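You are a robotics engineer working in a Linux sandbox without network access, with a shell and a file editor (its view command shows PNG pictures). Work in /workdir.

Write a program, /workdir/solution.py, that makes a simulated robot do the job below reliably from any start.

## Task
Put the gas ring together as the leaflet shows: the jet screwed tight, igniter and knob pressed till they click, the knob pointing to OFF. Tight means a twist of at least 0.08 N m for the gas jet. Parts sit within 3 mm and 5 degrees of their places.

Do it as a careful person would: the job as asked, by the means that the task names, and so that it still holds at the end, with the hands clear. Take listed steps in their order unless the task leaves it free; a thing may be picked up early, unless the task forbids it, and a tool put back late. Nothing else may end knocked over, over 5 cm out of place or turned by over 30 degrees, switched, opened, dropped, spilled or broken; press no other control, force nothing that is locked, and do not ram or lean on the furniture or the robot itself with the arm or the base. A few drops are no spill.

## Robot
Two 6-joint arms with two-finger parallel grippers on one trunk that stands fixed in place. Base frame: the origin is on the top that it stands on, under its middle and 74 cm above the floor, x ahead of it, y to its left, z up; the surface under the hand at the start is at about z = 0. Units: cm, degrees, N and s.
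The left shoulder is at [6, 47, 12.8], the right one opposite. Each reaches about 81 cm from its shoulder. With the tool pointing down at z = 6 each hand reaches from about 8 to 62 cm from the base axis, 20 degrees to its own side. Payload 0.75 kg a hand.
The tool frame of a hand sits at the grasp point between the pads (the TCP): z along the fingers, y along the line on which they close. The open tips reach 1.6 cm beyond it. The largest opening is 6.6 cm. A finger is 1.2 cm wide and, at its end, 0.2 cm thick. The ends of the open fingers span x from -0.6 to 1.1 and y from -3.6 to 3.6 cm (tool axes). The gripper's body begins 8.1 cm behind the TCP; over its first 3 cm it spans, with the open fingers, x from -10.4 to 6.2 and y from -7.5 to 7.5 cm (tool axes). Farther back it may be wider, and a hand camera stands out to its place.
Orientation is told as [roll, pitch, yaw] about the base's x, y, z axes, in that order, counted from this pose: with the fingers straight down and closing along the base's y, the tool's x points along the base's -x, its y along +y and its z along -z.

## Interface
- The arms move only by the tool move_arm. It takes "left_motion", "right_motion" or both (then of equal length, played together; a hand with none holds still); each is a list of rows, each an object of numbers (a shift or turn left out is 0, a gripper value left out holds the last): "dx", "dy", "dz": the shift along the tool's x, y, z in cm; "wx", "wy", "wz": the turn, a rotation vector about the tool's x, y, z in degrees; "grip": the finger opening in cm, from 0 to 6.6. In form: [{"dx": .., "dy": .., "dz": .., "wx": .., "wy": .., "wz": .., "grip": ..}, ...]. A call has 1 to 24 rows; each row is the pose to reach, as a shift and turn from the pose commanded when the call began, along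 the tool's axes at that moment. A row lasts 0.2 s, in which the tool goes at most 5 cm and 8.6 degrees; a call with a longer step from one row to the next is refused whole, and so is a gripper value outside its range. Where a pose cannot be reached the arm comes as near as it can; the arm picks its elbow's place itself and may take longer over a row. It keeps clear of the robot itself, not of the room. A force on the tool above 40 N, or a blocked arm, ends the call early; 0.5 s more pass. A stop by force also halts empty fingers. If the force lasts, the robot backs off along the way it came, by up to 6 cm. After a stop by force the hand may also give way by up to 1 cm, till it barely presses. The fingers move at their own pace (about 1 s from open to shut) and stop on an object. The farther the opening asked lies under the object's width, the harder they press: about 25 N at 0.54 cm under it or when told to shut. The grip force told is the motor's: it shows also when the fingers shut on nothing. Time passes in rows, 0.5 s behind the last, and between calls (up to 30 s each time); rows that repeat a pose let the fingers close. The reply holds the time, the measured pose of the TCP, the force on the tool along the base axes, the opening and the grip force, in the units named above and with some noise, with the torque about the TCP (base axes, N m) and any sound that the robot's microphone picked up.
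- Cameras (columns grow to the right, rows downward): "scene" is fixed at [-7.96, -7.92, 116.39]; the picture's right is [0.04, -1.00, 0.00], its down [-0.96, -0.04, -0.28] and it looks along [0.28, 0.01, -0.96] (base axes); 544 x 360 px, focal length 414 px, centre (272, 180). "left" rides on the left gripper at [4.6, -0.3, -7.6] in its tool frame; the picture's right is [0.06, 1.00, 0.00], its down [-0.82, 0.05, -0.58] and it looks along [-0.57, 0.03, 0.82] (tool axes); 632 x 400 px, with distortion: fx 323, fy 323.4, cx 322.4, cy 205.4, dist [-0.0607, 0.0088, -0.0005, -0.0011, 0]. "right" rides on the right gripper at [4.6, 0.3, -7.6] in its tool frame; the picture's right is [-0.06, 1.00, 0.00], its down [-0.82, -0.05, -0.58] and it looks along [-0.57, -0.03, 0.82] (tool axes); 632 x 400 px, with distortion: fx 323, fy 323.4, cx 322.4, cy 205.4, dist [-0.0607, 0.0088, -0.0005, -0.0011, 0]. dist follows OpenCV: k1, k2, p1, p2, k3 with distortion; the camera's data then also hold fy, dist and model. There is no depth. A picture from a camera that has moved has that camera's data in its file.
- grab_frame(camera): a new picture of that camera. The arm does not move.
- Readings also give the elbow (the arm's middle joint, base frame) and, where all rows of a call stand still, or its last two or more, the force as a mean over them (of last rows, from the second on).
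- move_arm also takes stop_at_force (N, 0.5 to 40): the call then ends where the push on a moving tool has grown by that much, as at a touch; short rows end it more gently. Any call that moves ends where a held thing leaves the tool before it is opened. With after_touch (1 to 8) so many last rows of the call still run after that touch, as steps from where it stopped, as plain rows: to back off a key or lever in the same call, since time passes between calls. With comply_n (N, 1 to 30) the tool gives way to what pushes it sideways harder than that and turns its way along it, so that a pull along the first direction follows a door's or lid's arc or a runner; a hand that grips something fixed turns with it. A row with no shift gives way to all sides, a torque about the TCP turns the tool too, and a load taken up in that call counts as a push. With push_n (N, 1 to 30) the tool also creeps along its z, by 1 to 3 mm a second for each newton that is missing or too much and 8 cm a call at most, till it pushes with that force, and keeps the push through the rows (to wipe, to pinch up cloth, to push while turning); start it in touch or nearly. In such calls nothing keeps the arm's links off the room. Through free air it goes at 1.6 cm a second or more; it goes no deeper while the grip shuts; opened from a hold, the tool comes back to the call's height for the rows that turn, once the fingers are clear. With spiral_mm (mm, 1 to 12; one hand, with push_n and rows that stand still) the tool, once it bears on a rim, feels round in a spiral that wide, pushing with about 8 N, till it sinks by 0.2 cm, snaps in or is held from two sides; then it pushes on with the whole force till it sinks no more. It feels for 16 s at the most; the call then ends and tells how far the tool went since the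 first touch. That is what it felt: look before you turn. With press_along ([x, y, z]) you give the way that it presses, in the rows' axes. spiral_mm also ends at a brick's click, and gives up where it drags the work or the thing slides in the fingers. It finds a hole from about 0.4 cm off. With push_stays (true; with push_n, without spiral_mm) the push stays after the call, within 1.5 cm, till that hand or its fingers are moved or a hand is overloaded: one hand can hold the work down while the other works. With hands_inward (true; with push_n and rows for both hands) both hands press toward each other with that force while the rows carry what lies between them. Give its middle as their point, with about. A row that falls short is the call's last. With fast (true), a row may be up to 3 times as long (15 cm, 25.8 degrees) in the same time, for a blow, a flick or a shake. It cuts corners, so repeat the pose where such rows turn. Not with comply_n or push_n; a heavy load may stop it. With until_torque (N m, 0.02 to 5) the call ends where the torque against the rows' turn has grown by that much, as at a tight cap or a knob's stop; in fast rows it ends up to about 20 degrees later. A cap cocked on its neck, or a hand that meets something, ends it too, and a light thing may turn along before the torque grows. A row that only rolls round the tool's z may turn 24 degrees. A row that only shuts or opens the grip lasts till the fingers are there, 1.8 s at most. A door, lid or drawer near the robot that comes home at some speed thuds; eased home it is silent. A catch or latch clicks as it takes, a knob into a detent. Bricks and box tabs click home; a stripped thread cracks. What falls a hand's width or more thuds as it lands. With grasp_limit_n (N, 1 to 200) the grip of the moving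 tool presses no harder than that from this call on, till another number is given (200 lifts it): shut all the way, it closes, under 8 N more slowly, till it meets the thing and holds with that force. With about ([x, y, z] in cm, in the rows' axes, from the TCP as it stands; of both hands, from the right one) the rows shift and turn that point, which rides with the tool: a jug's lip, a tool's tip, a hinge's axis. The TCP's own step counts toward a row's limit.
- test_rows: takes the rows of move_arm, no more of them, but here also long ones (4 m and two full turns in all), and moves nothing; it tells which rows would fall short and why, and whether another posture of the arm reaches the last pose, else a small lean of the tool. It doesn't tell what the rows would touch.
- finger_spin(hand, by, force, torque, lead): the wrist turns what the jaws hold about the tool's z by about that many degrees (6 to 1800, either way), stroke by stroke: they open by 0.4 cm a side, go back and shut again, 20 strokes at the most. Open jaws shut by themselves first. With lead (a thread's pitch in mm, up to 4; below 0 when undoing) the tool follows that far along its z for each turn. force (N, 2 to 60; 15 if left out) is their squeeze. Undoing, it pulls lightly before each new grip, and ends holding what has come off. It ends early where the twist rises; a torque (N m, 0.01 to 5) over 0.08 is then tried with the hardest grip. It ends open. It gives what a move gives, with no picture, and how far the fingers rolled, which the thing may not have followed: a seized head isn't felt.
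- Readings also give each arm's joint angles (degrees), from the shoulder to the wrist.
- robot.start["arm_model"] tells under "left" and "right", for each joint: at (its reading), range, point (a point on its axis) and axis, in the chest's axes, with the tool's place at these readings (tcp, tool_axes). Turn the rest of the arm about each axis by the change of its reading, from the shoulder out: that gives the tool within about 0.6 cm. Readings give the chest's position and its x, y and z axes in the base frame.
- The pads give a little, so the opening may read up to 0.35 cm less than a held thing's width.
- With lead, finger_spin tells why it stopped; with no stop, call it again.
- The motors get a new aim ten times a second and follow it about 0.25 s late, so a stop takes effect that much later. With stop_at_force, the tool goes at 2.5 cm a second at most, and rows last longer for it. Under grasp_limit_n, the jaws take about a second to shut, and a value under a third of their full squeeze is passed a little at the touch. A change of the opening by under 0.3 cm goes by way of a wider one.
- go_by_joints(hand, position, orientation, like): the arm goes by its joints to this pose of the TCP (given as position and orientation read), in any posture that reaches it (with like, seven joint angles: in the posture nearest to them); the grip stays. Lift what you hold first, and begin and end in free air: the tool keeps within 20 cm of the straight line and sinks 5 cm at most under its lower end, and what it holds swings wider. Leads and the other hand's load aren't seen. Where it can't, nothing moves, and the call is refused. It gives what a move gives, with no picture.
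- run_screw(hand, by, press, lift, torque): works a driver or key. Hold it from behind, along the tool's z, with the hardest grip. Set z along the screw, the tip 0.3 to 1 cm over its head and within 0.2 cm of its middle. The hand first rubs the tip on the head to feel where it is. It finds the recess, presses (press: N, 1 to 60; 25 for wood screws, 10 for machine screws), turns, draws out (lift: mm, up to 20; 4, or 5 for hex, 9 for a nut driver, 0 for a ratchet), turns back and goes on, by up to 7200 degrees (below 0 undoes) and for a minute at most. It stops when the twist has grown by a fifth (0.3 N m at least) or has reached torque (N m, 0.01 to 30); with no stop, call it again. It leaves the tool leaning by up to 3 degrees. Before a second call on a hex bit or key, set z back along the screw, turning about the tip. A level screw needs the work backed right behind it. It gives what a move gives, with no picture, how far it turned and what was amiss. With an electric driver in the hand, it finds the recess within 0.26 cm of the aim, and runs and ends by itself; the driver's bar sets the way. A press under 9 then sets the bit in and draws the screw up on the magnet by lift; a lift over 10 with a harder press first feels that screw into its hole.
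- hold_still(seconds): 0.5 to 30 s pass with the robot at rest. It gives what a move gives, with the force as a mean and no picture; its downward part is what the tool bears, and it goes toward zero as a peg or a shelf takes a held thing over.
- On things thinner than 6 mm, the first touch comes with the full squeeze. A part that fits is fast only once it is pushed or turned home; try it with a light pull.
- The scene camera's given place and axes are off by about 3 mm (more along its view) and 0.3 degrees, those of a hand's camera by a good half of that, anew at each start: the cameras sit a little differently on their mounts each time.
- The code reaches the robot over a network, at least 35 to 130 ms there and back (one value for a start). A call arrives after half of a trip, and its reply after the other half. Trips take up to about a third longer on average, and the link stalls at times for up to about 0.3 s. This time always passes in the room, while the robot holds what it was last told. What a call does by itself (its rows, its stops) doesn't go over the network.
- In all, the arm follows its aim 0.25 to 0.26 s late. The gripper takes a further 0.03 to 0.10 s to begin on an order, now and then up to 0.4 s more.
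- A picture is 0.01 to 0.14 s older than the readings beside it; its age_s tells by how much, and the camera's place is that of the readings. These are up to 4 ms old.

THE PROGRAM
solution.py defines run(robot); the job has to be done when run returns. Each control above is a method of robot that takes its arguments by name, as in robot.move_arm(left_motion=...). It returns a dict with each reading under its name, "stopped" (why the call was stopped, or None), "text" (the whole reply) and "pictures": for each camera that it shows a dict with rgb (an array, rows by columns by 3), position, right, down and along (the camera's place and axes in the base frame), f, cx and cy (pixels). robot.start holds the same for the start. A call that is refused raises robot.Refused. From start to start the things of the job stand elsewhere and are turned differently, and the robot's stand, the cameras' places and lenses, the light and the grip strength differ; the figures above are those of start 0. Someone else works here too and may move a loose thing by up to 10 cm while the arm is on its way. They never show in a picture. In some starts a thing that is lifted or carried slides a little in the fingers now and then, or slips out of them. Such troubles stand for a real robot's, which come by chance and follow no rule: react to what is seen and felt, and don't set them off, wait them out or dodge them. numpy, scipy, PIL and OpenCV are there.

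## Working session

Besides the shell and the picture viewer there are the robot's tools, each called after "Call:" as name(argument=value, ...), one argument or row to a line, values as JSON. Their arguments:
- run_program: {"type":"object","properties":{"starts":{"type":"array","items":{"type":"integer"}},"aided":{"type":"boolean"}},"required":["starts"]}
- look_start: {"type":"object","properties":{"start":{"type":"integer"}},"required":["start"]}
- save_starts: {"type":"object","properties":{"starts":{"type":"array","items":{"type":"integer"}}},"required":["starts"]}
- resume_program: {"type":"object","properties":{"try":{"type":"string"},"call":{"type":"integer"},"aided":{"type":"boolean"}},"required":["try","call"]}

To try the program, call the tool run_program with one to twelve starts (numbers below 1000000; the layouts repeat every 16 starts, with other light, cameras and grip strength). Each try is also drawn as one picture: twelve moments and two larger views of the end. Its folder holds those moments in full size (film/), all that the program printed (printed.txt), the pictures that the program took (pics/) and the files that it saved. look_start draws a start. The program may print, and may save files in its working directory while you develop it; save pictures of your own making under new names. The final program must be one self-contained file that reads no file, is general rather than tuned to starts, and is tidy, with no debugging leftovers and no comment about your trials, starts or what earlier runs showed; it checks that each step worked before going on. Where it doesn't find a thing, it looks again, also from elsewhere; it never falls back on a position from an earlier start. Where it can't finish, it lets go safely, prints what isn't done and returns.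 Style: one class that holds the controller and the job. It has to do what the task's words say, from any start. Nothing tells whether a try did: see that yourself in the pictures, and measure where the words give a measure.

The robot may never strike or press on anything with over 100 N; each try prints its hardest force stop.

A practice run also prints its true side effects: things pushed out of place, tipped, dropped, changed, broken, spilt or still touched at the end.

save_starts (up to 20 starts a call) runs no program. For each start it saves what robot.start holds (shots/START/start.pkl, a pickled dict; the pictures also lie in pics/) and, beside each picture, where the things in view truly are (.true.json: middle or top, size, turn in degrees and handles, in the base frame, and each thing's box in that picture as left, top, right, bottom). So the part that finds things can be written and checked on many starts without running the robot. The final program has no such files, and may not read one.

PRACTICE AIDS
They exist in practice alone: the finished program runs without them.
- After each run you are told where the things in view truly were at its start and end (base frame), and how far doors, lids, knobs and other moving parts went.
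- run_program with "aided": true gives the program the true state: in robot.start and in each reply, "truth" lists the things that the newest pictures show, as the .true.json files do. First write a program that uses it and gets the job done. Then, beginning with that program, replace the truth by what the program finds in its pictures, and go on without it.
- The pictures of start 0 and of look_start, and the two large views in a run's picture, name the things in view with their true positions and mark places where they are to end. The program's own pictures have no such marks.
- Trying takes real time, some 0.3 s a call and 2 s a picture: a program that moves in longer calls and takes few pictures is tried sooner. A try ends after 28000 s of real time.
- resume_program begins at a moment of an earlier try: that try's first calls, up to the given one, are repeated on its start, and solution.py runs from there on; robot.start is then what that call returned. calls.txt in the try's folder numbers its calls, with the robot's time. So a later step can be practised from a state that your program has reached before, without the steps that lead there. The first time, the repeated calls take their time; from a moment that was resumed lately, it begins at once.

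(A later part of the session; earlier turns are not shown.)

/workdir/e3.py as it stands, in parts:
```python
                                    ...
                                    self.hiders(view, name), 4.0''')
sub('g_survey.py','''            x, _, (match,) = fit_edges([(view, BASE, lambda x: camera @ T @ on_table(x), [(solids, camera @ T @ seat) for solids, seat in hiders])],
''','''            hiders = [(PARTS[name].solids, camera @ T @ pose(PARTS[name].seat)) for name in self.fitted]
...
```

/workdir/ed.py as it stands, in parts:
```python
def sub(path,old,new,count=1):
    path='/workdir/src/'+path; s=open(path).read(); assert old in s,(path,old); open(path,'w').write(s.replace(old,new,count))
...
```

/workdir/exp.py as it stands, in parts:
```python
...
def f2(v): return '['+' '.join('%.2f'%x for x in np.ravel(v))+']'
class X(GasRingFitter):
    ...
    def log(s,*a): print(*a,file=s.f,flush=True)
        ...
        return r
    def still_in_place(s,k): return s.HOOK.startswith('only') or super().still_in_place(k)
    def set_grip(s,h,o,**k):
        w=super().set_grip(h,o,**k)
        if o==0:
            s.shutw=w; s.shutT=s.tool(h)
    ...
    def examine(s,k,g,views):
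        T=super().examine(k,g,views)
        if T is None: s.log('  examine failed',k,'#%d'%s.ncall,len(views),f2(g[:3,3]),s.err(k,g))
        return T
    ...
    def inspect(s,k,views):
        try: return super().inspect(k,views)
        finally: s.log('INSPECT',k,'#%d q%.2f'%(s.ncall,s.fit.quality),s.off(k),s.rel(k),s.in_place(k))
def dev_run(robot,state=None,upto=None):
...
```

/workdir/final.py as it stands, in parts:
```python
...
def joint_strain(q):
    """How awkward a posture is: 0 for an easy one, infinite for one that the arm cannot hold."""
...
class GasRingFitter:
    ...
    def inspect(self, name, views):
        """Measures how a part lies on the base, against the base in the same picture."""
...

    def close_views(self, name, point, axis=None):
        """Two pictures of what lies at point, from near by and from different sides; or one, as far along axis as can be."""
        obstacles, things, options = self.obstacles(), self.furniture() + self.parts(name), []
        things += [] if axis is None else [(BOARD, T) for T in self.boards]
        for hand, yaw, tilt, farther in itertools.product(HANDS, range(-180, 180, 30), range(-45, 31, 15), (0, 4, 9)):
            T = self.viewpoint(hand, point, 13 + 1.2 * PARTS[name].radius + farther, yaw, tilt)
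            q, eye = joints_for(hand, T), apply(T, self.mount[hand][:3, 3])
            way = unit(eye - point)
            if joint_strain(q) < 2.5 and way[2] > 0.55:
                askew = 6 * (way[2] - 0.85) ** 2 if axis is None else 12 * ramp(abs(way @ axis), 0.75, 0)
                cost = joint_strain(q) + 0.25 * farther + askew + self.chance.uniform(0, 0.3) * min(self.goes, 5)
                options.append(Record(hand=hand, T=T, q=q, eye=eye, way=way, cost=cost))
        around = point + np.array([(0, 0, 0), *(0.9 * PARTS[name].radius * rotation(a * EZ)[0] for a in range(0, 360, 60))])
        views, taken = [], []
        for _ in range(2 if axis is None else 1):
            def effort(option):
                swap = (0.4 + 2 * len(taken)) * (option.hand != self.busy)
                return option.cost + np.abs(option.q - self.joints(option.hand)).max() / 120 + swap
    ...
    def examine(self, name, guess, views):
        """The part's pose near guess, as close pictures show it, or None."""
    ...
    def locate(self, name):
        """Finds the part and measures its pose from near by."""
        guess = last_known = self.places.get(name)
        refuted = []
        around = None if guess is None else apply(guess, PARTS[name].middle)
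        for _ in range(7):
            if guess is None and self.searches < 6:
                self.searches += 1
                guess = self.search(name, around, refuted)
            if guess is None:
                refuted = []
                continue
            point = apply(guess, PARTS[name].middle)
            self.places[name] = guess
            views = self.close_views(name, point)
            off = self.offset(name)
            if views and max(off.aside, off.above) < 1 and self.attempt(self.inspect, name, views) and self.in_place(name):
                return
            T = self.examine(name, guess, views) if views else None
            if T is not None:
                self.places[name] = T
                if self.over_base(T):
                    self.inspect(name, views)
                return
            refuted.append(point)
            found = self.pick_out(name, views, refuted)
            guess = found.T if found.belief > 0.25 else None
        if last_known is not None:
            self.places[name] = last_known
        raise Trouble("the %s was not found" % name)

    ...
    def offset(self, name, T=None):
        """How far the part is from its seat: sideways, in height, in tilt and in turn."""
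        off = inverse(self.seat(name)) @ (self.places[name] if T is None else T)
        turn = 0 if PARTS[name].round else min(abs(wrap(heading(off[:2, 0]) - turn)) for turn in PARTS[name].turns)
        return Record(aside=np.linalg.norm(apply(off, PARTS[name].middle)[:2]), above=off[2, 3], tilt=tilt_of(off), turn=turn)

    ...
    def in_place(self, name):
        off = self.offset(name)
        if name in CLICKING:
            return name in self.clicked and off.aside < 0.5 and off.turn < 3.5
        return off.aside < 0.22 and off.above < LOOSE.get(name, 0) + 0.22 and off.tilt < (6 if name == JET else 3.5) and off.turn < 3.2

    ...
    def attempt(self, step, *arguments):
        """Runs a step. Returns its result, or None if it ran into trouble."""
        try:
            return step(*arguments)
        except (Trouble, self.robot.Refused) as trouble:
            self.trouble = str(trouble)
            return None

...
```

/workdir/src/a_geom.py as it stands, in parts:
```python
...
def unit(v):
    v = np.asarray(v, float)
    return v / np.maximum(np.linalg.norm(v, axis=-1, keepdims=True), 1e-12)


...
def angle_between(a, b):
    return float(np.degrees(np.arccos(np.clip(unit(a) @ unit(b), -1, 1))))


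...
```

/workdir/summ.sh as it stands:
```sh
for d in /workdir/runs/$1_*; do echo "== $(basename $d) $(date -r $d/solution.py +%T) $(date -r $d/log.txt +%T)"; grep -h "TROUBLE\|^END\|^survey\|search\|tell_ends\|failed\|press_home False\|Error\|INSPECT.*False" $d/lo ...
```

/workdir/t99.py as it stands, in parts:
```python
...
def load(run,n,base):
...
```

```bash
cd /workdir && python - <<'E'
import pickle,numpy as np
a,b=pickle.load(open('/tmp/old.pkl','rb')),pickle.load(open('/tmp/new.pkl','rb'))
for k in a:
    d=np.abs(np.array(a[k])-b[k])
    if (k[2]=='igniter' and k[3]=='seat' and (d[0]>0.04 or d[1]>0.03)) or (k[2]=='burner cover' and (d[1]>0.04 or d[2]>0.04)): print(k,np.round(a[k],2),np.round(b[k],2))
E
```

```text
('049_start227', 308, 'igniter', 'seat') [0.11 0.02 0.   0.04] [ 0.14  0.13 -0.03  0.34]
('049_start243', 290, 'igniter', 'seat') [ 0.29  0.03 -0.03  0.32] [ 0.28  0.07 -0.11  0.57]
('049_start243', 318, 'igniter', 'seat') [0.76 0.04 0.3  0.63] [0.69 0.02 0.25 0.17]
('052_start264', 219, 'igniter', 'seat') [0.67 0.08 0.27 2.23] [0.61 0.03 0.01 1.17]
('052_start265', 367, 'igniter', 'seat') [0.74 0.12 0.52 0.74] [0.61 0.05 0.2  2.01]
('052_start265', 524, 'burner cover', 'seat') [ 0.45  0.22 -0.03  2.22] [0.63 0.1  0.04 1.28]
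('052_start267', 275, 'igniter', 'seat') [0.73 0.12 0.23 0.62] [0.79 0.04 0.22 3.65]
('052_start269', 299, 'igniter', 'seat') [0.74 0.24 0.21 3.  ] [0.8  0.08 0.13 0.57]
('052_start269', 324, 'igniter', 'seat') [0.8  0.1  0.21 0.47] [0.69 0.09 0.2  0.3 ]
('052_start269', 402, 'burner cover', 'seat') [0.54 0.12 0.04 0.47] [0.7  0.14 0.09 0.77]
('052_start270', 386, 'igniter', 'seat') [0.75 0.06 0.11 0.25] [0.75 0.01 0.08 1.72]
('052_start270', 461, 'igniter', 'seat') [0.83 0.05 0.08 2.32] [0.66 0.01 0.15 0.73]
('054_start272', 457, 'burner cover', 'seat') [0.35 0.1  0.09 1.95] [0.57 0.14 0.01 0.34]
('054_start273', 243, 'igniter', 'seat') [0.79 0.07 0.26 1.84] [0.7  0.03 0.1  1.3 ]
('054_start275', 333, 'igniter', 'seat') [0.22 0.04 0.06 0.49] [ 0.23  0.08 -0.11  1.15]
('054_start277', 225, 'igniter', 'seat') [0.75 0.08 0.28 0.95] [0.72 0.04 0.26 2.58]
('054_start279', 231, 'igniter', 'seat') [0.75 0.06 0.19 0.54] [0.74 0.   0.2  2.96]
('054_start285', 351, 'burner cover', 'held') [ 0.55 37.56  8.93  9.35] [ 0.46 37.44  8.94  9.28]
```

```bash
cd /workdir && python - <<'E'
from ed import sub
sub('g_survey.py','''    def close_views(self, name, point, axis=None):
        """Two pictures of what lies at point, from near by and from different sides; or one, as far along axis as can be."""
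''','''    def close_views(self, name, point, axis=None, earlier=()):
        """Two pictures of what lies at point, from near by and from different sides; or one, as far along axis as can be.
        The sides that the earlier pictures show are passed over."""
''')
sub('g_survey.py','''            if joint_strain(q) < 2.5 and way[2] > 0.55:
''','''            if joint_strain(q) < 2.5 and way[2] > 0.55 and all(angle_between(way, unit(view.T[:3, 3] - point)) > 20 for view in earlier):
''')
sub('g_survey.py','''        """Finds the part and measures its pose from near by."""
        guess = last_known = self.places.get(name)
        refuted = []
''','''        """Finds the part and measures its pose from near by. Its seat, if it should be there, is looked at from more sides."""
        guess = last_known = self.places.get(name)
        refuted, earlier = [], []
''')
sub('g_survey.py','''        for _ in range(7):
            if guess is None and self.searches < 6:''','''        for _ in range(9):
            if guess is None and self.searches < 6:''')
sub('g_survey.py','''            views = self.close_views(name, point)
            off = self.offset(name)
            if views and max(off.aside, off.above) < 1 and self.attempt(self.inspect, name, views) and self.in_place(name):
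                return
''','''            off = self.offset(name)
            at_seat = max(off.aside, off.above) < 1
            views = self.close_views(name, point, earlier=earlier if at_seat else ())
            if views and at_seat and self.attempt(self.inspect, name, views) and self.in_place(name):
                return
''')
sub('g_survey.py','''                return
            refuted.append(point)
''','''                return
            if views and at_seat and len(earlier) < 4:
                earlier += views
                continue
            refuted.append(point)
''')
E
sed -n '/^def angle_between/,/^def /p' src/a_geom.py; python build.py && awk 'length>140' final.py; diff final.py final_056.py; cat dev_solution.py
```

```text
def angle_between(a, b):
    return float(np.degrees(np.arccos(np.clip(unit(a) @ unit(b), -1, 1))))


def tilt_of(T):
2225 lines
260c260
<     colours on its two sides (of a background only black and brass). hiders are (solids, pose in the camera) of other things."""
---
>     colours on its two sides ("" for a background that is not black). hiders are (solids, pose in the camera) of other things."""
283c283
<         colours[shows] = np.array([solid.colour * (solid.colour in ("black", "brass")) for solid in other], object)[met[shows]]
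---
>         colours[shows] = np.array(["black" if solid.colour == "black" else "" for solid in other], object)[met[shows]]
552c552
<     gate = np.full_like(strength, np.nan)
---
>     gate = np.ones_like(strength)
555c555
<         gate = np.where(sign != 0, np.fmax(gate, ramp(sign * change, 0.1, 0.7)), gate)
---
>         gate = np.where(sign != 0, ramp(sign * change, 0.1, 0.7), gate)
558c558
<     return strength, np.nan_to_num(gate, nan=1.0) * (free[:, :-4] & free[:, 4:]) * np.tanh(gain[:, None] * strength)
---
>     return strength, gate * (free[:, :-4] & free[:, 4:]) * np.tanh(gain[:, None] * strength)
1800,1802c1800,1801
<     def close_views(self, name, point, axis=None, earlier=()):
<         """Two pictures of what lies at point, from near by and from different sides; or one, as far along axis as can be.
<         The sides that the earlier pictures show are passed over."""
---
>     def close_views(self, name, point, axis=None):
>         """Two pictures of what lies at point, from near by and from different sides; or one, as far along axis as can be."""
1809c1808
<             if joint_strain(q) < 2.5 and way[2] > 0.55 and all(angle_between(way, unit(view.T[:3, 3] - point)) > 20 for view in earlier):
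---
>             if joint_strain(q) < 2.5 and way[2] > 0.55:
1872c1871
<         """Finds the part and measures its pose from near by. Its seat, if it should be there, is looked at from more sides."""
---
>         """Finds the part and measures its pose from near by."""
1874c1873
<         refuted, earlier = [], []
---
>         refuted = []
1876c1875
<         for _ in range(9):
---
>         for _ in range(7):
1884a1884
>             views = self.close_views(name, point)
1886,1888c1886
<             at_seat = max(off.aside, off.above) < 1
<             views = self.close_views(name, point, earlier=earlier if at_seat else ())
<             if views and at_seat and self.attempt(self.inspect, name, views) and self.in_place(name):
---
>             if views and max(off.aside, off.above) < 1 and self.attempt(self.inspect, name, views) and self.in_place(name):
1896,1898d1893
<             if views and at_seat and len(earlier) < 4:
<                 earlier += views
<                 continue
import sys; sys.path.insert(0,'/workdir')
from exp import *
def run(robot): dev_run(robot)
```

```bash
cd /workdir && python - <<'E'
from ed import sub
sub('a_geom.py','''[solid.colour * (solid.colour in ("black", "brass")) for solid in other]''','''[solid.colour if solid.colour in ("black", "brass") else "" for solid in other]''')
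s=open('exp.py').read()
s=s.replace('''    def still_in_place(s,k): return s.HOOK.startswith('only') or super().still_in_place(k)''','''    blind=0
    def still_in_place(s,k):
        if s.HOOK=='blind': s.blind=2
        return s.HOOK.startswith('only') or super().still_in_place(k)''')
s=s.replace('''        T=super().examine(k,g,views)
''','''        T=None if s.blind else super().examine(k,g,views)
        if s.blind: s.blind-=1; s.log('  HOOK blind',[f2(unit(v.T[:3,3]-g[:3,3])) for v in views])
''')
s=s.replace('''        try: return super().inspect(k,views)
''','''        if s.blind: return False
        try: return super().inspect(k,views)
''')
open('exp.py','w').write(s)
E
echo '{"330":"blind"}' > hooks.json; python build.py && awk 'length>140' final.py; python -c "import exp" ; cp dev_solution.py solution.py
```

```text
2225 lines
```

Call:
run_program(
  starts=[1017,1022,330,331,332,333,334,335],
)

```text
start 1017: the program ran to its end; ended at 639 s after 443 calls; force stops 0; side effects: none; picture: runs/057_start1017/film.png
truly, at the start (base frame, cm): gas ring base middle [35.0, -6.0, 3.8], turned -90.0 degrees; drip bowl middle [45.1, -46.2, 1.9], turned 129.0 degrees; burner body middle [25.4, -26.9, 2.7], turned 12.0 degrees; flame crown middle [9.6, -14.6, 0.7], turned 157.0 degrees; burner cover middle [20.4, -40.9, 0.9], turned 11.0 degrees; pan support middle [43.6, 26.2, 3.4], turned -16.0 degrees; gas jet middle [20.5, 16.7, 1.9], turned 140.0 degrees; control knob middle [25.6, 34.8, 2.2], turned 53.0 degrees; blue board middle [37.2, -35.9, 0.5], turned -77.0 degrees; blue board middle [36.8, 24.6, 1.0], turned -100.0 degrees; leaflet middle [60.5, -6.0, 13.3], turned -90.0 degrees
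truly, at the end (base frame, cm): gas ring base middle [34.8, -5.6, 3.8], turned -89.0 degrees; drip bowl middle [36.5, -5.5, 5.5], turned -88.0 degrees; flame crown middle [36.5, -5.7, 8.1], turned 144.0 degrees; burner cover middle [36.5, -5.7, 8.8], turned 148.0 degrees; pan support middle [36.5, -5.6, 8.4], turned 1.0 degrees; igniter middle [32.8, -5.7, 6.4], turned -163.0 degrees; control knob middle [24.0, -5.9, 7.4], turned -89.0 degrees; blue board middle [37.2, -35.9, 0.5], turned -77.0 degrees; blue board middle [36.8, 24.6, 1.0], turned -100.0 degrees; leaflet middle [60.5, -6.0, 13.3], turned -90.0 degrees
The gas ring is put together.

start 1022: the program ran to its end; ended at 622 s after 439 calls; force stops 0; side effects: none; picture: runs/057_start1022/film.png
truly, at the start (base frame, cm): gas ring base middle [35.0, -5.8, 3.8], turned -92.0 degrees; drip bowl middle [48.5, -41.4, 1.9], turned 72.0 degrees; burner body middle [30.4, -28.8, 2.7], turned -75.0 degrees; flame crown middle [19.4, -35.7, 1.6], turned -128.0 degrees; burner cover middle [31.9, -47.1, 1.7], turned -63.0 degrees; pan support middle [41.5, 28.0, 2.9], turned -7.0 degrees; gas jet middle [39.9, 12.0, 1.9], turned 36.0 degrees; control knob middle [17.9, 37.7, 1.2], turned 41.0 degrees; blue board middle [35.4, -36.3, 0.5], turned -75.0 degrees; blue board middle [33.8, 24.4, 1.0], turned -106.0 degrees; leaflet middle [61.5, -5.5, 13.3], turned -92.0 degrees
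truly, at the end (base frame, cm): gas ring base middle [35.0, -5.8, 3.8], turned -92.0 degrees; drip bowl middle [36.6, -6.0, 5.5], turned -92.0 degrees; burner body middle [36.7, -5.9, 6.3], turned -60.0 degrees; flame crown middle [36.6, -5.9, 8.1], turned -25.0 degrees; burner cover middle [36.7, -5.8, 8.8], turned -35.0 degrees; pan support middle [36.7, -5.8, 8.4], turned -2.0 degrees; igniter middle [33.0, -5.7, 6.4], turned -74.0 degrees; control knob middle [24.2, -5.4, 7.4], turned -92.0 degrees; blue board middle [35.4, -36.3, 0.5], turned -75.0 degrees; blue board middle [33.8, 24.4, 1.0], turned -106.0 degrees
The gas ring is put together.

start 330: the program ran to its end; ended at 651 s after 473 calls; force stops 0; side effects: none; picture: runs/057_start330/film.png
truly, at the start (base frame, cm): gas ring base middle [35.0, 4.0, 3.8], turned -90.0 degrees; drip bowl middle [32.5, -19.0, 1.9], turned 115.0 degrees; burner body middle [12.9, -25.9, 1.7], turned -110.0 degrees; flame crown middle [17.8, -15.1, 1.2], turned 168.0 degrees; burner cover middle [24.1, -40.9, 1.7], turned 100.0 degrees; pan support middle [39.4, 31.3, 3.4], turned -94.0 degrees; gas jet middle [19.9, 27.3, 1.9], turned 91.0 degrees; control knob middle [20.8, 43.7, 2.2], turned 178.0 degrees; blue board middle [35.0, 32.6, 1.0], turned -94.0 degrees; blue board middle [33.8, -26.5, 0.5], turned -78.0 degrees; leaflet middle [60.7, 0.1, 13.3], turned -89.0 degrees
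truly, at the end (base frame, cm): gas ring base middle [35.0, 4.0, 3.8], turned -90.0 degrees; drip bowl middle [36.8, 4.0, 5.5], turned -90.0 degrees; burner body middle [36.7, 4.1, 6.3], turned -96.0 degrees; flame crown middle [36.7, 4.1, 8.1], turned 122.0 degrees; burner cover middle [36.8, 4.2, 8.8], turned -113.0 degrees; pan support middle [36.7, 3.9, 8.4], turned -180.0 degrees; igniter middle [33.0, 4.0, 6.4], turned 141.0 degrees; control knob middle [24.2, 4.0, 7.4], turned -90.0 degrees; blue board middle [35.0, 32.6, 1.0], turned -94.0 degrees; blue board middle [33.8, -26.5, 0.5], turned -78.0 degrees
The gas ring is put together.

start 331: the program ran to its end; ended at 671 s after 456 calls; force stops 0; side effects: none; picture: runs/057_start331/film.png
truly, at the start (base frame, cm): gas ring base middle [33.7, -6.4, 3.8], turned -92.0 degrees; drip bowl middle [37.6, -30.0, 1.9], turned 99.0 degrees; burner body middle [30.9, -53.1, 1.7], turned -87.0 degrees; flame crown middle [19.9, -31.5, 1.6], turned 122.0 degrees; burner cover middle [22.5, -52.5, 0.9], turned -81.0 degrees; pan support middle [40.1, 26.2, 3.4], turned -99.0 degrees; control knob middle [25.2, 36.4, 2.2], turned 178.0 degrees; blue board middle [35.8, -35.9, 0.5], turned -83.0 degrees; blue board middle [35.8, 27.9, 1.0], turned -99.0 degrees; leaflet middle [60.5, -6.0, 13.3], turned -90.0 degrees
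truly, at the end (base frame, cm): gas ring base middle [33.7, -6.4, 3.8], turned -92.0 degrees; drip bowl middle [35.4, -6.4, 5.5], turned -93.0 degrees; burner cover middle [35.5, -6.4, 8.8], turned -22.0 degrees; pan support middle [35.4, -6.4, 8.4], turned 177.0 degrees; control knob middle [22.9, -5.9, 7.4], turned -92.0 degrees; blue board middle [35.8, -35.8, 0.5], turned -83.0 degrees; blue board middle [35.8, 27.9, 1.0], turned -99.0 degrees
The gas ring is put together.

start 332: the program ran to its end; ended at 678 s after 475 calls; force stops 0; side effects: none; picture: runs/057_start332/film.png
truly, at the start (base frame, cm): gas ring base middle [35.0, -1.0, 3.8], turned -90.0 degrees; drip bowl middle [39.6, -23.1, 1.9], turned -172.0 degrees; burner body middle [17.7, -29.0, 1.7], turned 60.0 degrees; flame crown middle [13.8, -14.2, 0.7], turned 19.0 degrees; burner cover middle [17.8, -38.3, 0.7], turned 21.0 degrees; pan support middle [36.0, 27.5, 3.4], turned 177.0 degrees; control knob middle [25.0, 47.9, 1.2], turned -119.0 degrees; blue board middle [36.4, -29.6, 0.5], turned -81.0 degrees; blue board middle [33.8, 31.1, 1.0], turned -94.0 degrees; leaflet middle [61.5, -0.6, 13.3], turned -91.0 degrees
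truly, at the end (base frame, cm): gas ring base middle [35.0, -1.1, 3.8], turned -90.0 degrees; drip bowl middle [36.8, -1.0, 5.5], turned -90.0 degrees; burner body middle [36.7, -1.1, 6.3], turned 60.0 degrees; flame crown middle [36.8, -1.0, 8.1], turned -26.0 degrees; burner cover middle [36.8, -1.0, 8.8], turned -175.0 degrees; pan support middle [36.6, -1.2, 8.4], turned 90.0 degrees; igniter middle [33.0, -1.1, 6.4], turned -33.0 degrees; control knob middle [24.2, -1.0, 7.4], turned -91.0 degrees; blue board middle [33.8, 31.1, 1.0], turned -94.0 degrees; blue board middle [36.4, -29.6, 0.5], turned -81.0 degrees
The gas ring is put together.

start 333: the program ran to its end; ended at 629 s after 323 calls; force stops 0; side effects: none; picture: runs/057_start333/film.png
truly, at the start (base frame, cm): gas ring base middle [35.0, 9.0, 3.8], turned -90.0 degrees; drip bowl middle [45.2, -24.7, 1.9], turned -160.0 degrees; burner body middle [16.4, -21.5, 1.7], turned -100.0 degrees; flame crown middle [30.9, -32.6, 1.7], turned 114.0 degrees; burner cover middle [20.8, -7.4, 0.7], turned 176.0 degrees; pan support middle [40.9, 40.0, 3.4], turned -105.0 degrees; gas jet middle [15.6, 35.2, 0.9], turned 129.0 degrees; igniter middle [38.5, 26.2, 1.7], turned 139.0 degrees; control knob middle [22.4, 38.7, 2.2], turned -28.0 degrees; blue board middle [36.8, 42.1, 1.0], turned -105.0 degrees; blue board middle [36.5, -20.5, 0.5], turned -78.0 degrees; leaflet middle [60.5, 9.0, 13.3], turned -90.0 degrees
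truly, at the end (base frame, cm): gas ring base middle [35.0, 9.0, 3.8], turned -90.0 degrees; drip bowl middle [36.8, 9.0, 5.5], turned -92.0 degrees; burner body middle [13.6, -11.2, 1.7], turned 131.0 degrees; flame crown middle [30.9, -32.6, 1.7], turned 114.0 degrees; burner cover middle [20.8, -7.4, 0.7], turned 176.0 degrees; pan support middle [40.9, 40.0, 3.4], turned -105.0 degrees; gas jet middle [36.7, 9.0, 6.5], turned 93.0 degrees; igniter middle [33.0, 9.0, 6.4], turned 140.0 degrees; control knob middle [22.4, 38.7, 2.2], turned -28.0 degrees; blue board middle [36.8, 42.1, 1.0], turned -105.0 degrees; blue board middle [36.5, -20.5, 0.5], turned -78.0 degrees; leaflet middle [60.5, 9.0, 13.3], turned -90.0 degrees
Not fitted: burner body, flame crown, burner cover, pan support, control knob (the burner body cannot be gripped where it lies).

start 334: the program ran to its end; ended at 963 s after 630 calls; force stops 0; side effects: none; picture: runs/057_start334/film.png
truly, at the start (base frame, cm): gas ring base middle [35.0, -5.8, 3.8], turned -92.0 degrees; drip bowl middle [48.5, -41.4, 1.9], turned 72.0 degrees; burner body middle [30.4, -28.8, 2.7], turned -75.0 degrees; flame crown middle [19.4, -35.7, 1.6], turned -128.0 degrees; burner cover middle [31.9, -47.0, 1.7], turned -63.0 degrees; pan support middle [41.5, 28.0, 2.9], turned -7.0 degrees; gas jet middle [39.9, 12.0, 1.9], turned 36.0 degrees; control knob middle [17.9, 37.7, 1.2], turned 41.0 degrees; blue board middle [33.8, 24.4, 1.0], turned -106.0 degrees; blue board middle [35.5, -36.3, 0.5], turned -75.0 degrees; leaflet middle [61.5, -5.5, 13.3], turned -92.0 degrees
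truly, at the end (base frame, cm): gas ring base middle [35.0, -5.9, 3.8], turned -92.0 degrees; drip bowl middle [36.7, -6.1, 5.5], turned -91.0 degrees; burner cover middle [36.6, -5.9, 8.8], turned 22.0 degrees; pan support middle [36.7, -5.9, 8.4], turned -2.0 degrees; igniter middle [33.0, -5.8, 6.4], turned -73.0 degrees; control knob middle [24.2, -5.5, 7.4], turned -92.0 degrees; blue board middle [35.5, -36.3, 0.5], turned -75.0 degrees; blue board middle [33.8, 24.4, 1.0], turned -106.0 degrees
The gas ring is put together.

start 335: the program ran to its end; ended at 611 s after 420 calls; force stops 0; side effects: none; picture: runs/057_start335/film.png
truly, at the start (base frame, cm): gas ring base middle [33.8, 8.3, 3.8], turned -91.0 degrees; drip bowl middle [51.5, -28.3, 1.9], turned -38.0 degrees; burner body middle [17.8, -17.0, 1.7], turned -7.0 degrees; flame crown middle [29.8, -10.8, 1.7], turned 118.0 degrees; burner cover middle [24.6, -36.2, 1.7], turned -127.0 degrees; pan support middle [38.5, 36.2, 3.4], turned -99.0 degrees; gas jet middle [21.5, 28.6, 1.9], turned 129.0 degrees; control knob middle [15.7, 27.2, 1.2], turned 167.0 degrees; blue board middle [36.6, -22.3, 0.5], turned -81.0 degrees; blue board middle [34.2, 37.9, 1.0], turned -99.0 degrees; leaflet middle [61.2, 9.7, 13.3], turned -88.0 degrees
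truly, at the end (base frame, cm): gas ring base middle [33.8, 8.3, 3.8], turned -91.0 degrees; drip bowl middle [35.5, 8.3, 5.5], turned -91.0 degrees; flame crown middle [35.5, 8.1, 8.1], turned 150.0 degrees; burner cover middle [35.5, 8.1, 8.8], turned 82.0 degrees; pan support middle [35.6, 8.3, 8.4], turned -91.0 degrees; igniter middle [31.8, 8.3, 6.4], turned 52.0 degrees; control knob middle [23.0, 8.4, 7.4], turned -90.0 degrees; blue board middle [34.2, 37.9, 1.0], turned -99.0 degrees; blue board middle [36.6, -22.3, 0.5], turned -81.0 degrees; leaflet middle [61.2, 9.7, 13.3], turned -88.0 degrees
The gas ring is put together.
```

```bash
cd /workdir && cp final.py solution.py; bash summ.sh 057 | cut -c1-200; grep -h "HOOK" runs/057_start330/log.txt; tail -45 runs/057_start333/log.txt | cut -c1-170 | head -20; cat src/f_plan.py
```

```text
== 057_start1017 08:12:41 08:30:01
survey: wall-base 63.9 boards 2 missing []
  press_home False #120 F[1.80 -2.90 0.40] w1.63
END t=639 real=1038 calls 443 cpu=86 mem=279 8
67:t=124 192:t=312 228:t=357 257:t=402 295:t=449 323:t=479 362:t=527 398:t=572 
288F 288F 288F 213T 1T 1T 15F 15F g29
== 057_start1022 08:12:42 08:29:47
survey: wall-base 63.4 boards 2 missing []
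END t=622 real=1023 calls 439 cpu=91 mem=307 8
73:t=132 165:t=296 212:t=351 236:t=381 276:t=426 303:t=460 339:t=496 393:t=548 
288F 288F 288F 214T 1T 3T 15F 15F g26
== 057_start330 08:12:23 08:31:06
survey: wall-base 63.9 boards 2 missing []
!! TROUBLE in try_part #164 the drip bowl slipped out of the fingers
INSPECT control knob #418 q0.79 SEEN [0.52 4.81 -0.14] y-90.8 t0.6  False
  examine failed burner cover #452 2 [37.12 4.36 8.05] 
  examine failed burner cover #456 2 [37.12 4.36 8.05] 
  examine failed pan support #464 2 [36.98 4.33 6.12] 
  examine failed pan support #468 2 [36.98 4.33 6.12] 
END t=651 real=1121 calls 473 cpu=98 mem=268 8
58:t=100 145:t=240 208:t=331 238:t=368 287:t=426 323:t=463 362:t=503 393:t=547 
288F 288F 288F 206T 1T 2T 15F 15F g30
== 057_start331 08:12:43 08:31:26
survey: wall-base 65.0 boards 2 missing []
  examine failed burner body #259 2 [31.75 -53.20 -0.30] 
END t=671 real=1121 calls 456 cpu=94 mem=287 8
74:t=136 178:t=312 218:t=359 253:t=405 297:t=463 340:t=508 378:t=552 414:t=604 
288F 288F 288F 256T 4T 13T 15F 15F g33
== 057_start332 08:12:24 08:31:45
survey: wall-base 64.4 boards 2 missing []
INSPECT drip bowl #230 q0.40 SEEN [0.17 0.17 -0.03] y2.0 t1.5  False
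  examine failed control knob #398 2 [25.25 47.98 -0.13] 
  examine failed control knob #402 2 [22.59 48.93 -0.03] 
INSPECT control knob #436 q0.38 SEEN [0.22 4.82 -0.17] y-149.4 t0.8  False
END t=678 real=1159 calls 475 cpu=107 mem=288 8
65:t=117 193:t=315 234:t=362 268:t=399 304:t=444 335:t=479 363:t=518 394:t=562 
288F 224T 24F 32T 24F 288F 264T 2T 13T 15F 15F g22
== 057_start333 08:12:24 08:28:35
survey: wall-base 64.2 boards 2 missing []
INSPECT drip bowl #217 q0.39 SEEN [0.16 0.22 -0.05] y0.7 t0.9  False
!! TROUBLE in try_part #265 the burner body slipped out of the fingers
  examine failed burner body #270 2 [28.80 -8.79 0.65] 
!! TROUBLE in try_part #274 the burner body cannot be gripped where it lies
!! TROUBLE in try_part #278 the burner body cannot be gripped where it lies
!! TROUBLE in try_part #282 the burner body cannot be gripped where it lies
!! TROUBLE in try_part #286 the burner body cannot be gripped where it lies
!! TROUBLE in try_part #290 the burner body cannot be gripped where it lies
!! TROUBLE in try_part #294 the burner body cannot be gripped where it lies
!! TROUBLE in try_part #298 the burner body cannot be gripped where it lies
!! TROUBLE in try_part #302 the burner body cannot be gripped where it lies
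!! TROUBLE in try_part #306 the burner body cannot be gripped where it lies
!! TROUBLE in try_part #310 the burner body cannot be gripped where it lies
!! TROUBLE in try_part #314 the burner body cannot be gripped where it lies
!! TROUBLE in try_part #318 the burner body cannot be gripped where it lies
!! TROUBLE in try_part #322 the burner body cannot be gripped where it lies
END t=629 real=970 calls 323 cpu=254 mem=259 3
61:t=100 172:t=269 222:t=323 247:t=351 
288F 288F 288F 10T 24F 172T 16T 1T 15F 15F g34
== 057_start334 08:12:23 08:39:51
survey: wall-base 64.0 boards 2 missing []
  press_home False #108 F[-0.50 1.10 0.10] w1.54
  press_home False #129 F[0.10 0.60 2.80] w1.52
!! TROUBLE in try_part #135 the rows must be a list of 1 to 24 entries
!! TROUBLE in set_down #136 the gas jet cannot be set down as it is held
!! TROUBLE in set_down #136 the gas jet cannot be set down as it is held
INSPECT gas jet #154 q0.12 SEEN [0.55 -0.16 0.74] y1.8 t0.5  False
!! TROUBLE in inspect #154 the gas jet does not show where it was put
  tell_ends [-0.62 0.68 0.39] [-0.55 0.73 0.39] #156
INSPECT gas jet #156 q0.53 SEEN [1.25 -1.98 -0.82] y164.3 t67.5  False
!! TROUBLE in try_part #164 the gas jet cannot be set down as it is held
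INSPECT gas jet #178 q0.84 SEEN [-12.24 -4.77 0.82] y-15.0 t0.9  False
  press_home False #202 F[1.70 0.80 0.20] w1.57
  press_home False #218 F[1.40 1.70 0.30] w1.58
  press_home False #237 F[0.70 0.40 3.30] w1.57
!! TROUBLE in try_part #239 the gas jet does not go into its seat
!! TROUBLE in set_down #240 the gas jet cannot be set down as it is held
INSPECT gas jet #256 q0.08 SEEN [0.08 0.91 0.78] y-15.0 t0.6  False
!! TROUBLE in inspect #256 the gas jet does not show where it was put
  tell_ends [-0.22 -0.97 0.05] [-0.19 -0.98 -0.00] #258
INSPECT gas jet #258 q0.78 SEEN [0.34 2.83 -0.96] y-100.4 t88.0  False
!! TROUBLE in try_part #355 the gas jet does not show where it was put
!! TROUBLE in try_part #439 the burner body slipped out of the fingers
END t=963 real=1646 calls 629 cpu=124 mem=308 8
70:t=134 355:t=587 399:t=643 424:t=675 474:t=742 510:t=785 556:t=832 589:t=888 
288F 288F 288F 207T 16T 16T 15F 15F g24
== 057_start335 08:12:42 08:30:44
survey: wall-base 64.1 boards 2 missing []
INSPECT drip bowl #195 q0.39 SEEN [0.17 0.23 -0.04] y2.2 t0.9  False
INSPECT burner cover #348 q0.79 SEEN [0.01 -0.26 0.06] y-150.3 t0.3  False
END t=611 real=1080 calls 420 cpu=92 mem=279 8
65:t=120 159:t=265 200:t=320 227:t=359 272:t=415 307:t=463 354:t=534 385:t=566 
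288F 288F 288F 206T 1T 1T 15F 15F g33
  HOOK blind ['[-0.63 -0.03 0.77]', '[-0.23 0.36 0.90]']
  HOOK blind ['[-0.02 0.64 0.77]', '[-0.06 0.02 1.00]']
  HOOK blind ['[-0.02 0.61 0.79]', '[-0.55 0.28 0.79]']
  HOOK blind ['[-0.22 0.34 0.91]', '[0.37 0.69 0.61]']
     base [0.01 -0.01 -0.02 0.03 0.06 -0.02]
      SEEN [0.01 0.03 1.22] y0.3 t0.7 
  lined up [0.04 -0.00 1.04 0.02 -0.76 -0.01] #241 F[-0.10 0.80 2.00] w0.85
  lowered 0.80 [0.04 0.03 0.79 -0.29 -0.28 -0.47] #242 F[-2.40 3.10 15.10] w0.85 
    #243 t=348.0 ['the left tool went since the first touch: [-0.07, 0.11, -0.58]', 'heard: snap', 'stopped in row 2 (left hand): it sank and bears again, or is held from
  SPIRAL [-0.09 0.11 -0.58 0.29 0.39 -0.06] #243 F[1.10 -1.70 1.80] w0.85 
  press_home True #243 F[1.10 -1.70 1.80] w0.85
  released igniter [-0.15 0.12 2.93 0.93 0.65 -0.34] y-0.06
     base [-0.03 0.02 0.02 0.39 -0.01 -0.01]
INSPECT igniter #247 q0.75 SEEN [-0.05 0.06 0.39] y-0.5 t3.3  True
CHECKPOINT 247 burner body t=351 real=496
located burner body #252 [17.25 -21.67 -0.08] 
approach burner body right tilt 30 cost 2.1 pad [0.35 1.05] goal [38.00 8.85 4.57] T0 real=506
  down q0.69  miss [0.04 0.00 -0.23 -0.47 0.07 0.11] #261 F[0.10 1.20 0.00] w6.57
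  load q0.78 s0.93 [0.02 -0.00 -0.02 0.27 -0.39 0.16]  #264 F[-0.10 0.60 -2.80] w5.86
    #265 t=376.4 ['heard: thud', 'stopped in row 21 (right hand): the held thing left the tool; the commanded pose is now the measured one']
!! TROUBLE in try_part #265 the burner body slipped out of the fingers
  examine failed burner body #270 2 [28.80 -8.79 0.65] 
located burner body #274 [14.58 -11.18 3.01] 
!! TROUBLE in try_part #274 the burner body cannot be gripped where it lies

    # ------------------------------------------------------------ planning

    def furniture(self):
        """What stands on the table for good: the robot's own posts, the base, and the leaflet behind it."""
        posts = [(MAST + PEDESTALS, np.eye(4))]
        return posts if self.base is None else posts + [(BEHIND, self.base), (BASE, self.base)]

    def parts(self, without=None):
        return [(PARTS[name].solids, T) for name, T in self.places.items() if name != without]

    def surfaces(self, without=None):
        """What a part can lie on."""
        boards = [(BOARD + HOLDER if T[1, 3] > self.base[1, 3] else BOARD, T) for T in self.boards]
        return [(TABLE, np.eye(4))] + ([] if self.base is None else [(BASE, self.base)]) + boards + self.parts(without)

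    def ground(self, name, point):
        return relief(self.surfaces(name), point, 1.45 * PARTS[name].radius + 2)

    def dropped(self, name, T):
        """The pose of the part if it falls from T and stands upright."""
        point = apply(T, PARTS[name].middle)
        return resting(name, rotation(heading(T[:2, 0]) * EZ), point, self.ground(name, point))

    def grounded(self, name):
        """The pose of a loose part, freed of the error in height: it touches what it lies on."""
        T = self.places[name]
        points = apply(T, PARTS[name].skin)
        gap = np.min(points[:, 2] - self.ground(name, apply(T, PARTS[name].middle))(points))
        return T if abs(gap) > 0.6 or self.over_base(T) else shifted(T, -gap * EZ)

    def obstacles(self, without=None):
        return self.surfaces(without) + [(WALL, pose((0, self.wall, 0)))] + self.furniture()[:2]

    def carried(self, hand, width=None):
        """Spheres for the fingers and for what they hold."""
        spheres, load = finger_spheres(self.width(hand) if width is None else width), self.load[hand]
        return np.vstack([spheres, moved(load.in_tool, PARTS[load.name].spheres)]) if load else spheres

    def gap(self, hand, postures, carried, obstacles, mind_other_arm=False):
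        spheres = np.vstack([arm_spheres(hand, q, carried) for q in postures])
        least = clearance(spheres, obstacles)
        if mind_other_arm:
            other = OTHER[hand]
            theirs = arm_spheres(other, self.joints(other), finger_spheres(self.width(other))[::6])
            least = min(least, (cdist(spheres[:, :3], theirs[:, :3]) - spheres[:, 3:] - theirs[:, 3]).min() - 1.5)
        return least

    def route(self, hand, goal, width=None):
        """Joint angles to pass on the way to the posture goal, or None. Where it can, the way leads above all loose parts."""
        start, carried, obstacles = self.joints(hand), self.carried(hand, width), self.obstacles()

        def room(postures):
            return min(self.gap(hand, postures, carried, obstacles, True),
                       own_room(hand, postures - self.offsets[hand], width or self.width(hand)) + 0.1)

        def lowest(q):
            spheres = arm_spheres(hand, q, carried)
            return (spheres[:, 2] - spheres[:, 3]).min()

        def free(a, b, floor, margin):
            count = int(np.abs((b - a) * (1.1, 1.1, 0.8, 0.4, 0.4, 0.2)).max() / 1.2) + 2
            wanted = min([margin] + [end - 0.15 for end, q in zip(ends, (start, goal)) if q is a or q is b])
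            postures = np.linspace(a, b, count)
            return (all(lowest(q) > floor for q in postures[::3])
                    and all(room(postures[first::4]) > wanted for first in (2, 0, 1, 3) if first < count))

        def raised(q, height, inward=0.0):
            T = forward(hand, q)
            outward = unit((T[:3, 3] - shoulder(hand)) * (1, 1, 0))
            for lean in range(0, 41, 5):
                turn = (lean if q[2] < 90 else -lean) * np.cross(outward, EZ)
                lifted = joints_for(hand, nudged(T, np.r_[height * EZ - inward * outward, turn]))
                if joint_strain(lifted) < max(2, joint_strain(q)):
                    return lifted
            return q

        def options():
            yield []
            lifts = [max(CRUISE - lowest(q), 0) for q in (start, goal)]
            for more in ((0, 0), (3, 3), (7, 3), (3, 7), (7, 7), (12, 12)):
                first, last = (raised(q, lift + extra) for q, lift, extra in zip((start, goal), lifts, more))
                yield [first, last]
                yield [first, raised((first + last) / 2, 2, 8), last]
                yield [first, raised((first + last) / 2, 0, -7), last]
            chance = np.random.default_rng(1)
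            for _ in range(80):
                first, last = (raised(q, chance.uniform(1, 12), chance.uniform(-2, 6)) for q in (start, goal))
                between = [first + (last - first) * share + chance.normal(0, (6, 0, 0, 0, 8, 25))
                           for share in np.sort(chance.uniform(0.1, 0.9, chance.integers(1, 3)))]
                yield [first, *(raised(q, chance.uniform(0, 10), chance.uniform(-6, 18)) for q in between), last]

        ends = [room(q[None]) for q in (start, goal)]
        for floor, margin in ((CRUISE - 1.2, 1.2), (CRUISE - 1.2, 0.6), (-np.inf, 1.2), (-np.inf, 0.4)):
            for via in options():
                stops = [start, *via, goal]
                floors = [-np.inf, *[floor] * (len(via) - 1), -np.inf] if via else [floor]
                if all(joint_strain(q) < np.inf for q in via) and all(free(*leg, margin) for leg in zip(stops, stops[1:], floors)):
                    return stops[1:]
        return None

    def travel(self, hand, goal, grip=None):
        """Takes the tool through free air to the pose goal."""
        q, self.busy = joints_for(hand, goal), hand
        self.park(OTHER[hand])
        if not self.command_known[hand]:
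            self.relax(hand)
        path = None if q is None else self.route(hand, q, grip)
        if path is None:
            raise Trouble("no free way for the %s arm" % hand)
        if not self.follow(hand, path, grip):
            raise Trouble("the %s arm was stopped on its way" % hand)
        if np.linalg.norm(difference(self.tool(hand), goal)[:2]) > 0.85:
            self.lose_command(hand)
            self.relax(hand)
            self.glide(hand, goal)

    def park(self, hand, place=PARKED):
        """Takes the arm aside. True if it had to move."""
        goal = pose(np.multiply(place, (1, SIDE[hand], 1)), TOOL_DOWN)
        if np.linalg.norm(self.tool(hand)[:3, 3] - goal[:3, 3]) < 3:
            return False
        if not self.command_known[hand]:
            self.relax(hand)
        path = self.route(hand, joints_for(hand, goal))
        return path is not None and self.follow(hand, path)

    def is_barred(self, hand, T):
        """True for a tool pose much like one on the way to which the arm would have met the robot's body."""
        return any(other == hand and np.linalg.norm(difference(T, goal) / (3, 3, 6, 9, 9, 14)) < 1 for other, goal in self.barred)

    def stroke_cost(self, hand, T, rise, width, obstacles):
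        """What it costs to come down by rise to the tool pose T with that opening; infinite where that cannot be done."""
        postures = [joints_for(hand, shifted(T, share * rise)) for share in (0, 0.3, 1)]
        strain = max(joint_strain(q) for q in postures)
        if strain == np.inf or self.is_barred(hand, T):
            return np.inf
        body = min(self.gap(hand, postures, np.zeros((0, 4)), obstacles), own_room(hand, postures - self.offsets[hand], width))
        if body < 0.25:
            return np.inf
        fingers = clearance(np.vstack([moved(shifted(T, share * rise), finger_spheres(width)) for share in (0, 0.15, 0.3, 0.6)]), obstacles)
        return strain + 1.2 * ramp(0.8 - fingers, 0, 0.8) ** 2 + 2 * ramp(1.2 - body, 0, 1) ** 2 if fingers > -0.1 else np.inf

    @staticmethod
    def way_up(T):
        """The steepest way along which open fingers at T slide off what lies between them."""
        return unit(EZ - T[2, 1] * T[:3, 1])

    def plan_move(self, name, start, goals, holds=None, limit=14.0, first=False):
        """The best (or the first) hand, grasp and goal to take a part from the pose start to one of the poses goals, or None."""
        part, obstacles, options = PARTS[name], self.obstacles(name), []
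        upright_goal = tilt_of(goals[0]) < 5
        for number, grip in enumerate(holds or part.holds):
            tools = start @ grip.tools
            for index in np.flatnonzero((tools[:, 2, 2] < -0.45) & (np.abs(tools[:, 2, 1]) < 0.45)):
                T, (yaw, tilt) = tools[index], grip.angles[index]
                for hand in HANDS:
                    cost = grip.cost + (max(np.degrees(np.arccos(min(-T[2, 2], 1))), abs(tilt) * upright_goal) / 25) ** 2 + 8 * T[2, 1] ** 2
                    cost += sum(1.5 for other, way in self.tried if other == hand and abs(way @ T[:3, 1]) > 0.85)
                    if cost < limit and np.linalg.norm(T[:3, 3] - shoulder(hand)) < 80:
                        options.append(Record(cost=cost, strain=joint_strain(joints_for(hand, T)), hand=hand, hold=grip, tilt=tilt,
                                              tool=grip.tools[index], kind=(hand, number, tilt, 0 if part.round else yaw)))
        best, endings = None, {}
        for option in sorted(options, key=lambda option: option.cost + option.strain):
            if option.cost + option.strain >= limit or first and best:
                break
            if endings.get(option.kind, True):
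                T = start @ option.tool
                option.cost += self.stroke_cost(option.hand, T, HOVER * self.way_up(T), option.hold.opening, obstacles)
                if option.cost < limit and option.kind not in endings:
                    endings[option.kind] = self.plan_ending(option.hand, name, option.tool, option.hold, goals)
                ending = endings.get(option.kind)
                if ending and option.cost + ending.cost < limit:
                    best, limit = option, option.cost + ending.cost
                    best.cost, best.goal = limit, ending.goal
        return best

    def plan_ending(self, hand, name, tool, grip, goals):
        """The best goal and turn to set down a part that is held with the tool at that pose in its frame, or None."""
        part, obstacles, best = PARTS[name], self.obstacles(name), None
        options = [(goal, goal @ turned(EZ, turn)) for goal in goals for turn in part.turns]
        options = [(joint_strain(joints_for(hand, T @ tool)), goal, T) for goal, T in options
                   if (T @ tool)[2, 2] < -0.3 and abs((T @ tool)[2, 1]) < 0.3]
        for strain, goal, T in sorted(options, key=lambda option: option[0]):
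            if strain >= (best.cost if best else np.inf):
                break
            cost = self.stroke_cost(hand, T @ tool, (part.entry + 2.5) * EZ, min(grip.width + 1.0, WIDE), obstacles)
            if cost < (best.cost if best else np.inf):
                best = Record(cost=cost, goal=goal, pose=T)
        return best

    def spare_places(self, name):
        """Level, free spots for a part on the base's deck and on the table, the nearest to the knob's spindle first."""
        part, others = PARTS[name], self.parts(name) + self.furniture()[:2]
        points = [apply(self.base, (-12.2, y, 0)) for y in (4.7, -4.7) if part.radius < 3.5]
        points += sorted(self.table_cells()[::3], key=lambda point: np.linalg.norm(point - apply(self.base, (SPINDLE_X, 0, 0))))
        ring = part.skin[:, :2] * (1 + 0.5 / part.radius) @ np.eye(2, 3)
        for point in points:
            heights = relief(self.surfaces(name), point, 1.45 * part.radius + 1)(point + ring)
            T = pose((point[0], point[1], heights.max()), self.base[:3, :3])
            if np.ptp(heights) < 0.6 * (heights.min() > 5) + 0.1 and clearance(moved(T, part.spheres), others) > 1.4:
                yield shifted(T, -np.ptp(heights) * EZ)

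    def plan_detour(self, name, start, seat, limit):
        """A move to a spare place from which the part can go on. A part that cannot be set upright at once is set down
        askew, so that it tips upright, or else on its side, turned another way."""
        part, spots = PARTS[name], list(itertools.islice(self.spare_places(name), 40))
        spots = [spot for n, spot in enumerate(spots) if all(np.linalg.norm(spot[:3, 3] - other[:3, 3]) > 5 for other in spots[:n:2])]
        holds = part.holds + DETOUR_HOLDS.get(name, [])
        for tilt in DETOURS.get(name, (0,)) if tilt_of(start) > 45 else (0,):
            best, turns = None, [turned(EZ, turn) @ turned(EY, tilt) for turn in (range(0, 360, 30) if tilt or not part.round else (0,))]
            for spot in spots[:8]:
                goals = [spot @ shifted(T, -apply(T, part.skin)[:, 2].min() * EZ - apply(T, part.middle) * (1, 1, 0)) for T in turns]
                if tilt > 45 or not part.round:
                    goals = [goal for goal in goals if self.plan_move(name, goal, [seat], limit=7.5 if tilt else 4.5, first=True)]
                elif not self.plan_move(name, spot, [seat], limit=4.5, first=True):
                    continue
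                best = goals and self.plan_move(name, start, goals, holds, best.cost - 0.5 if best else limit) or best
                if best and best.cost < 4:
                    break
            if best:
                return best
        return None
```

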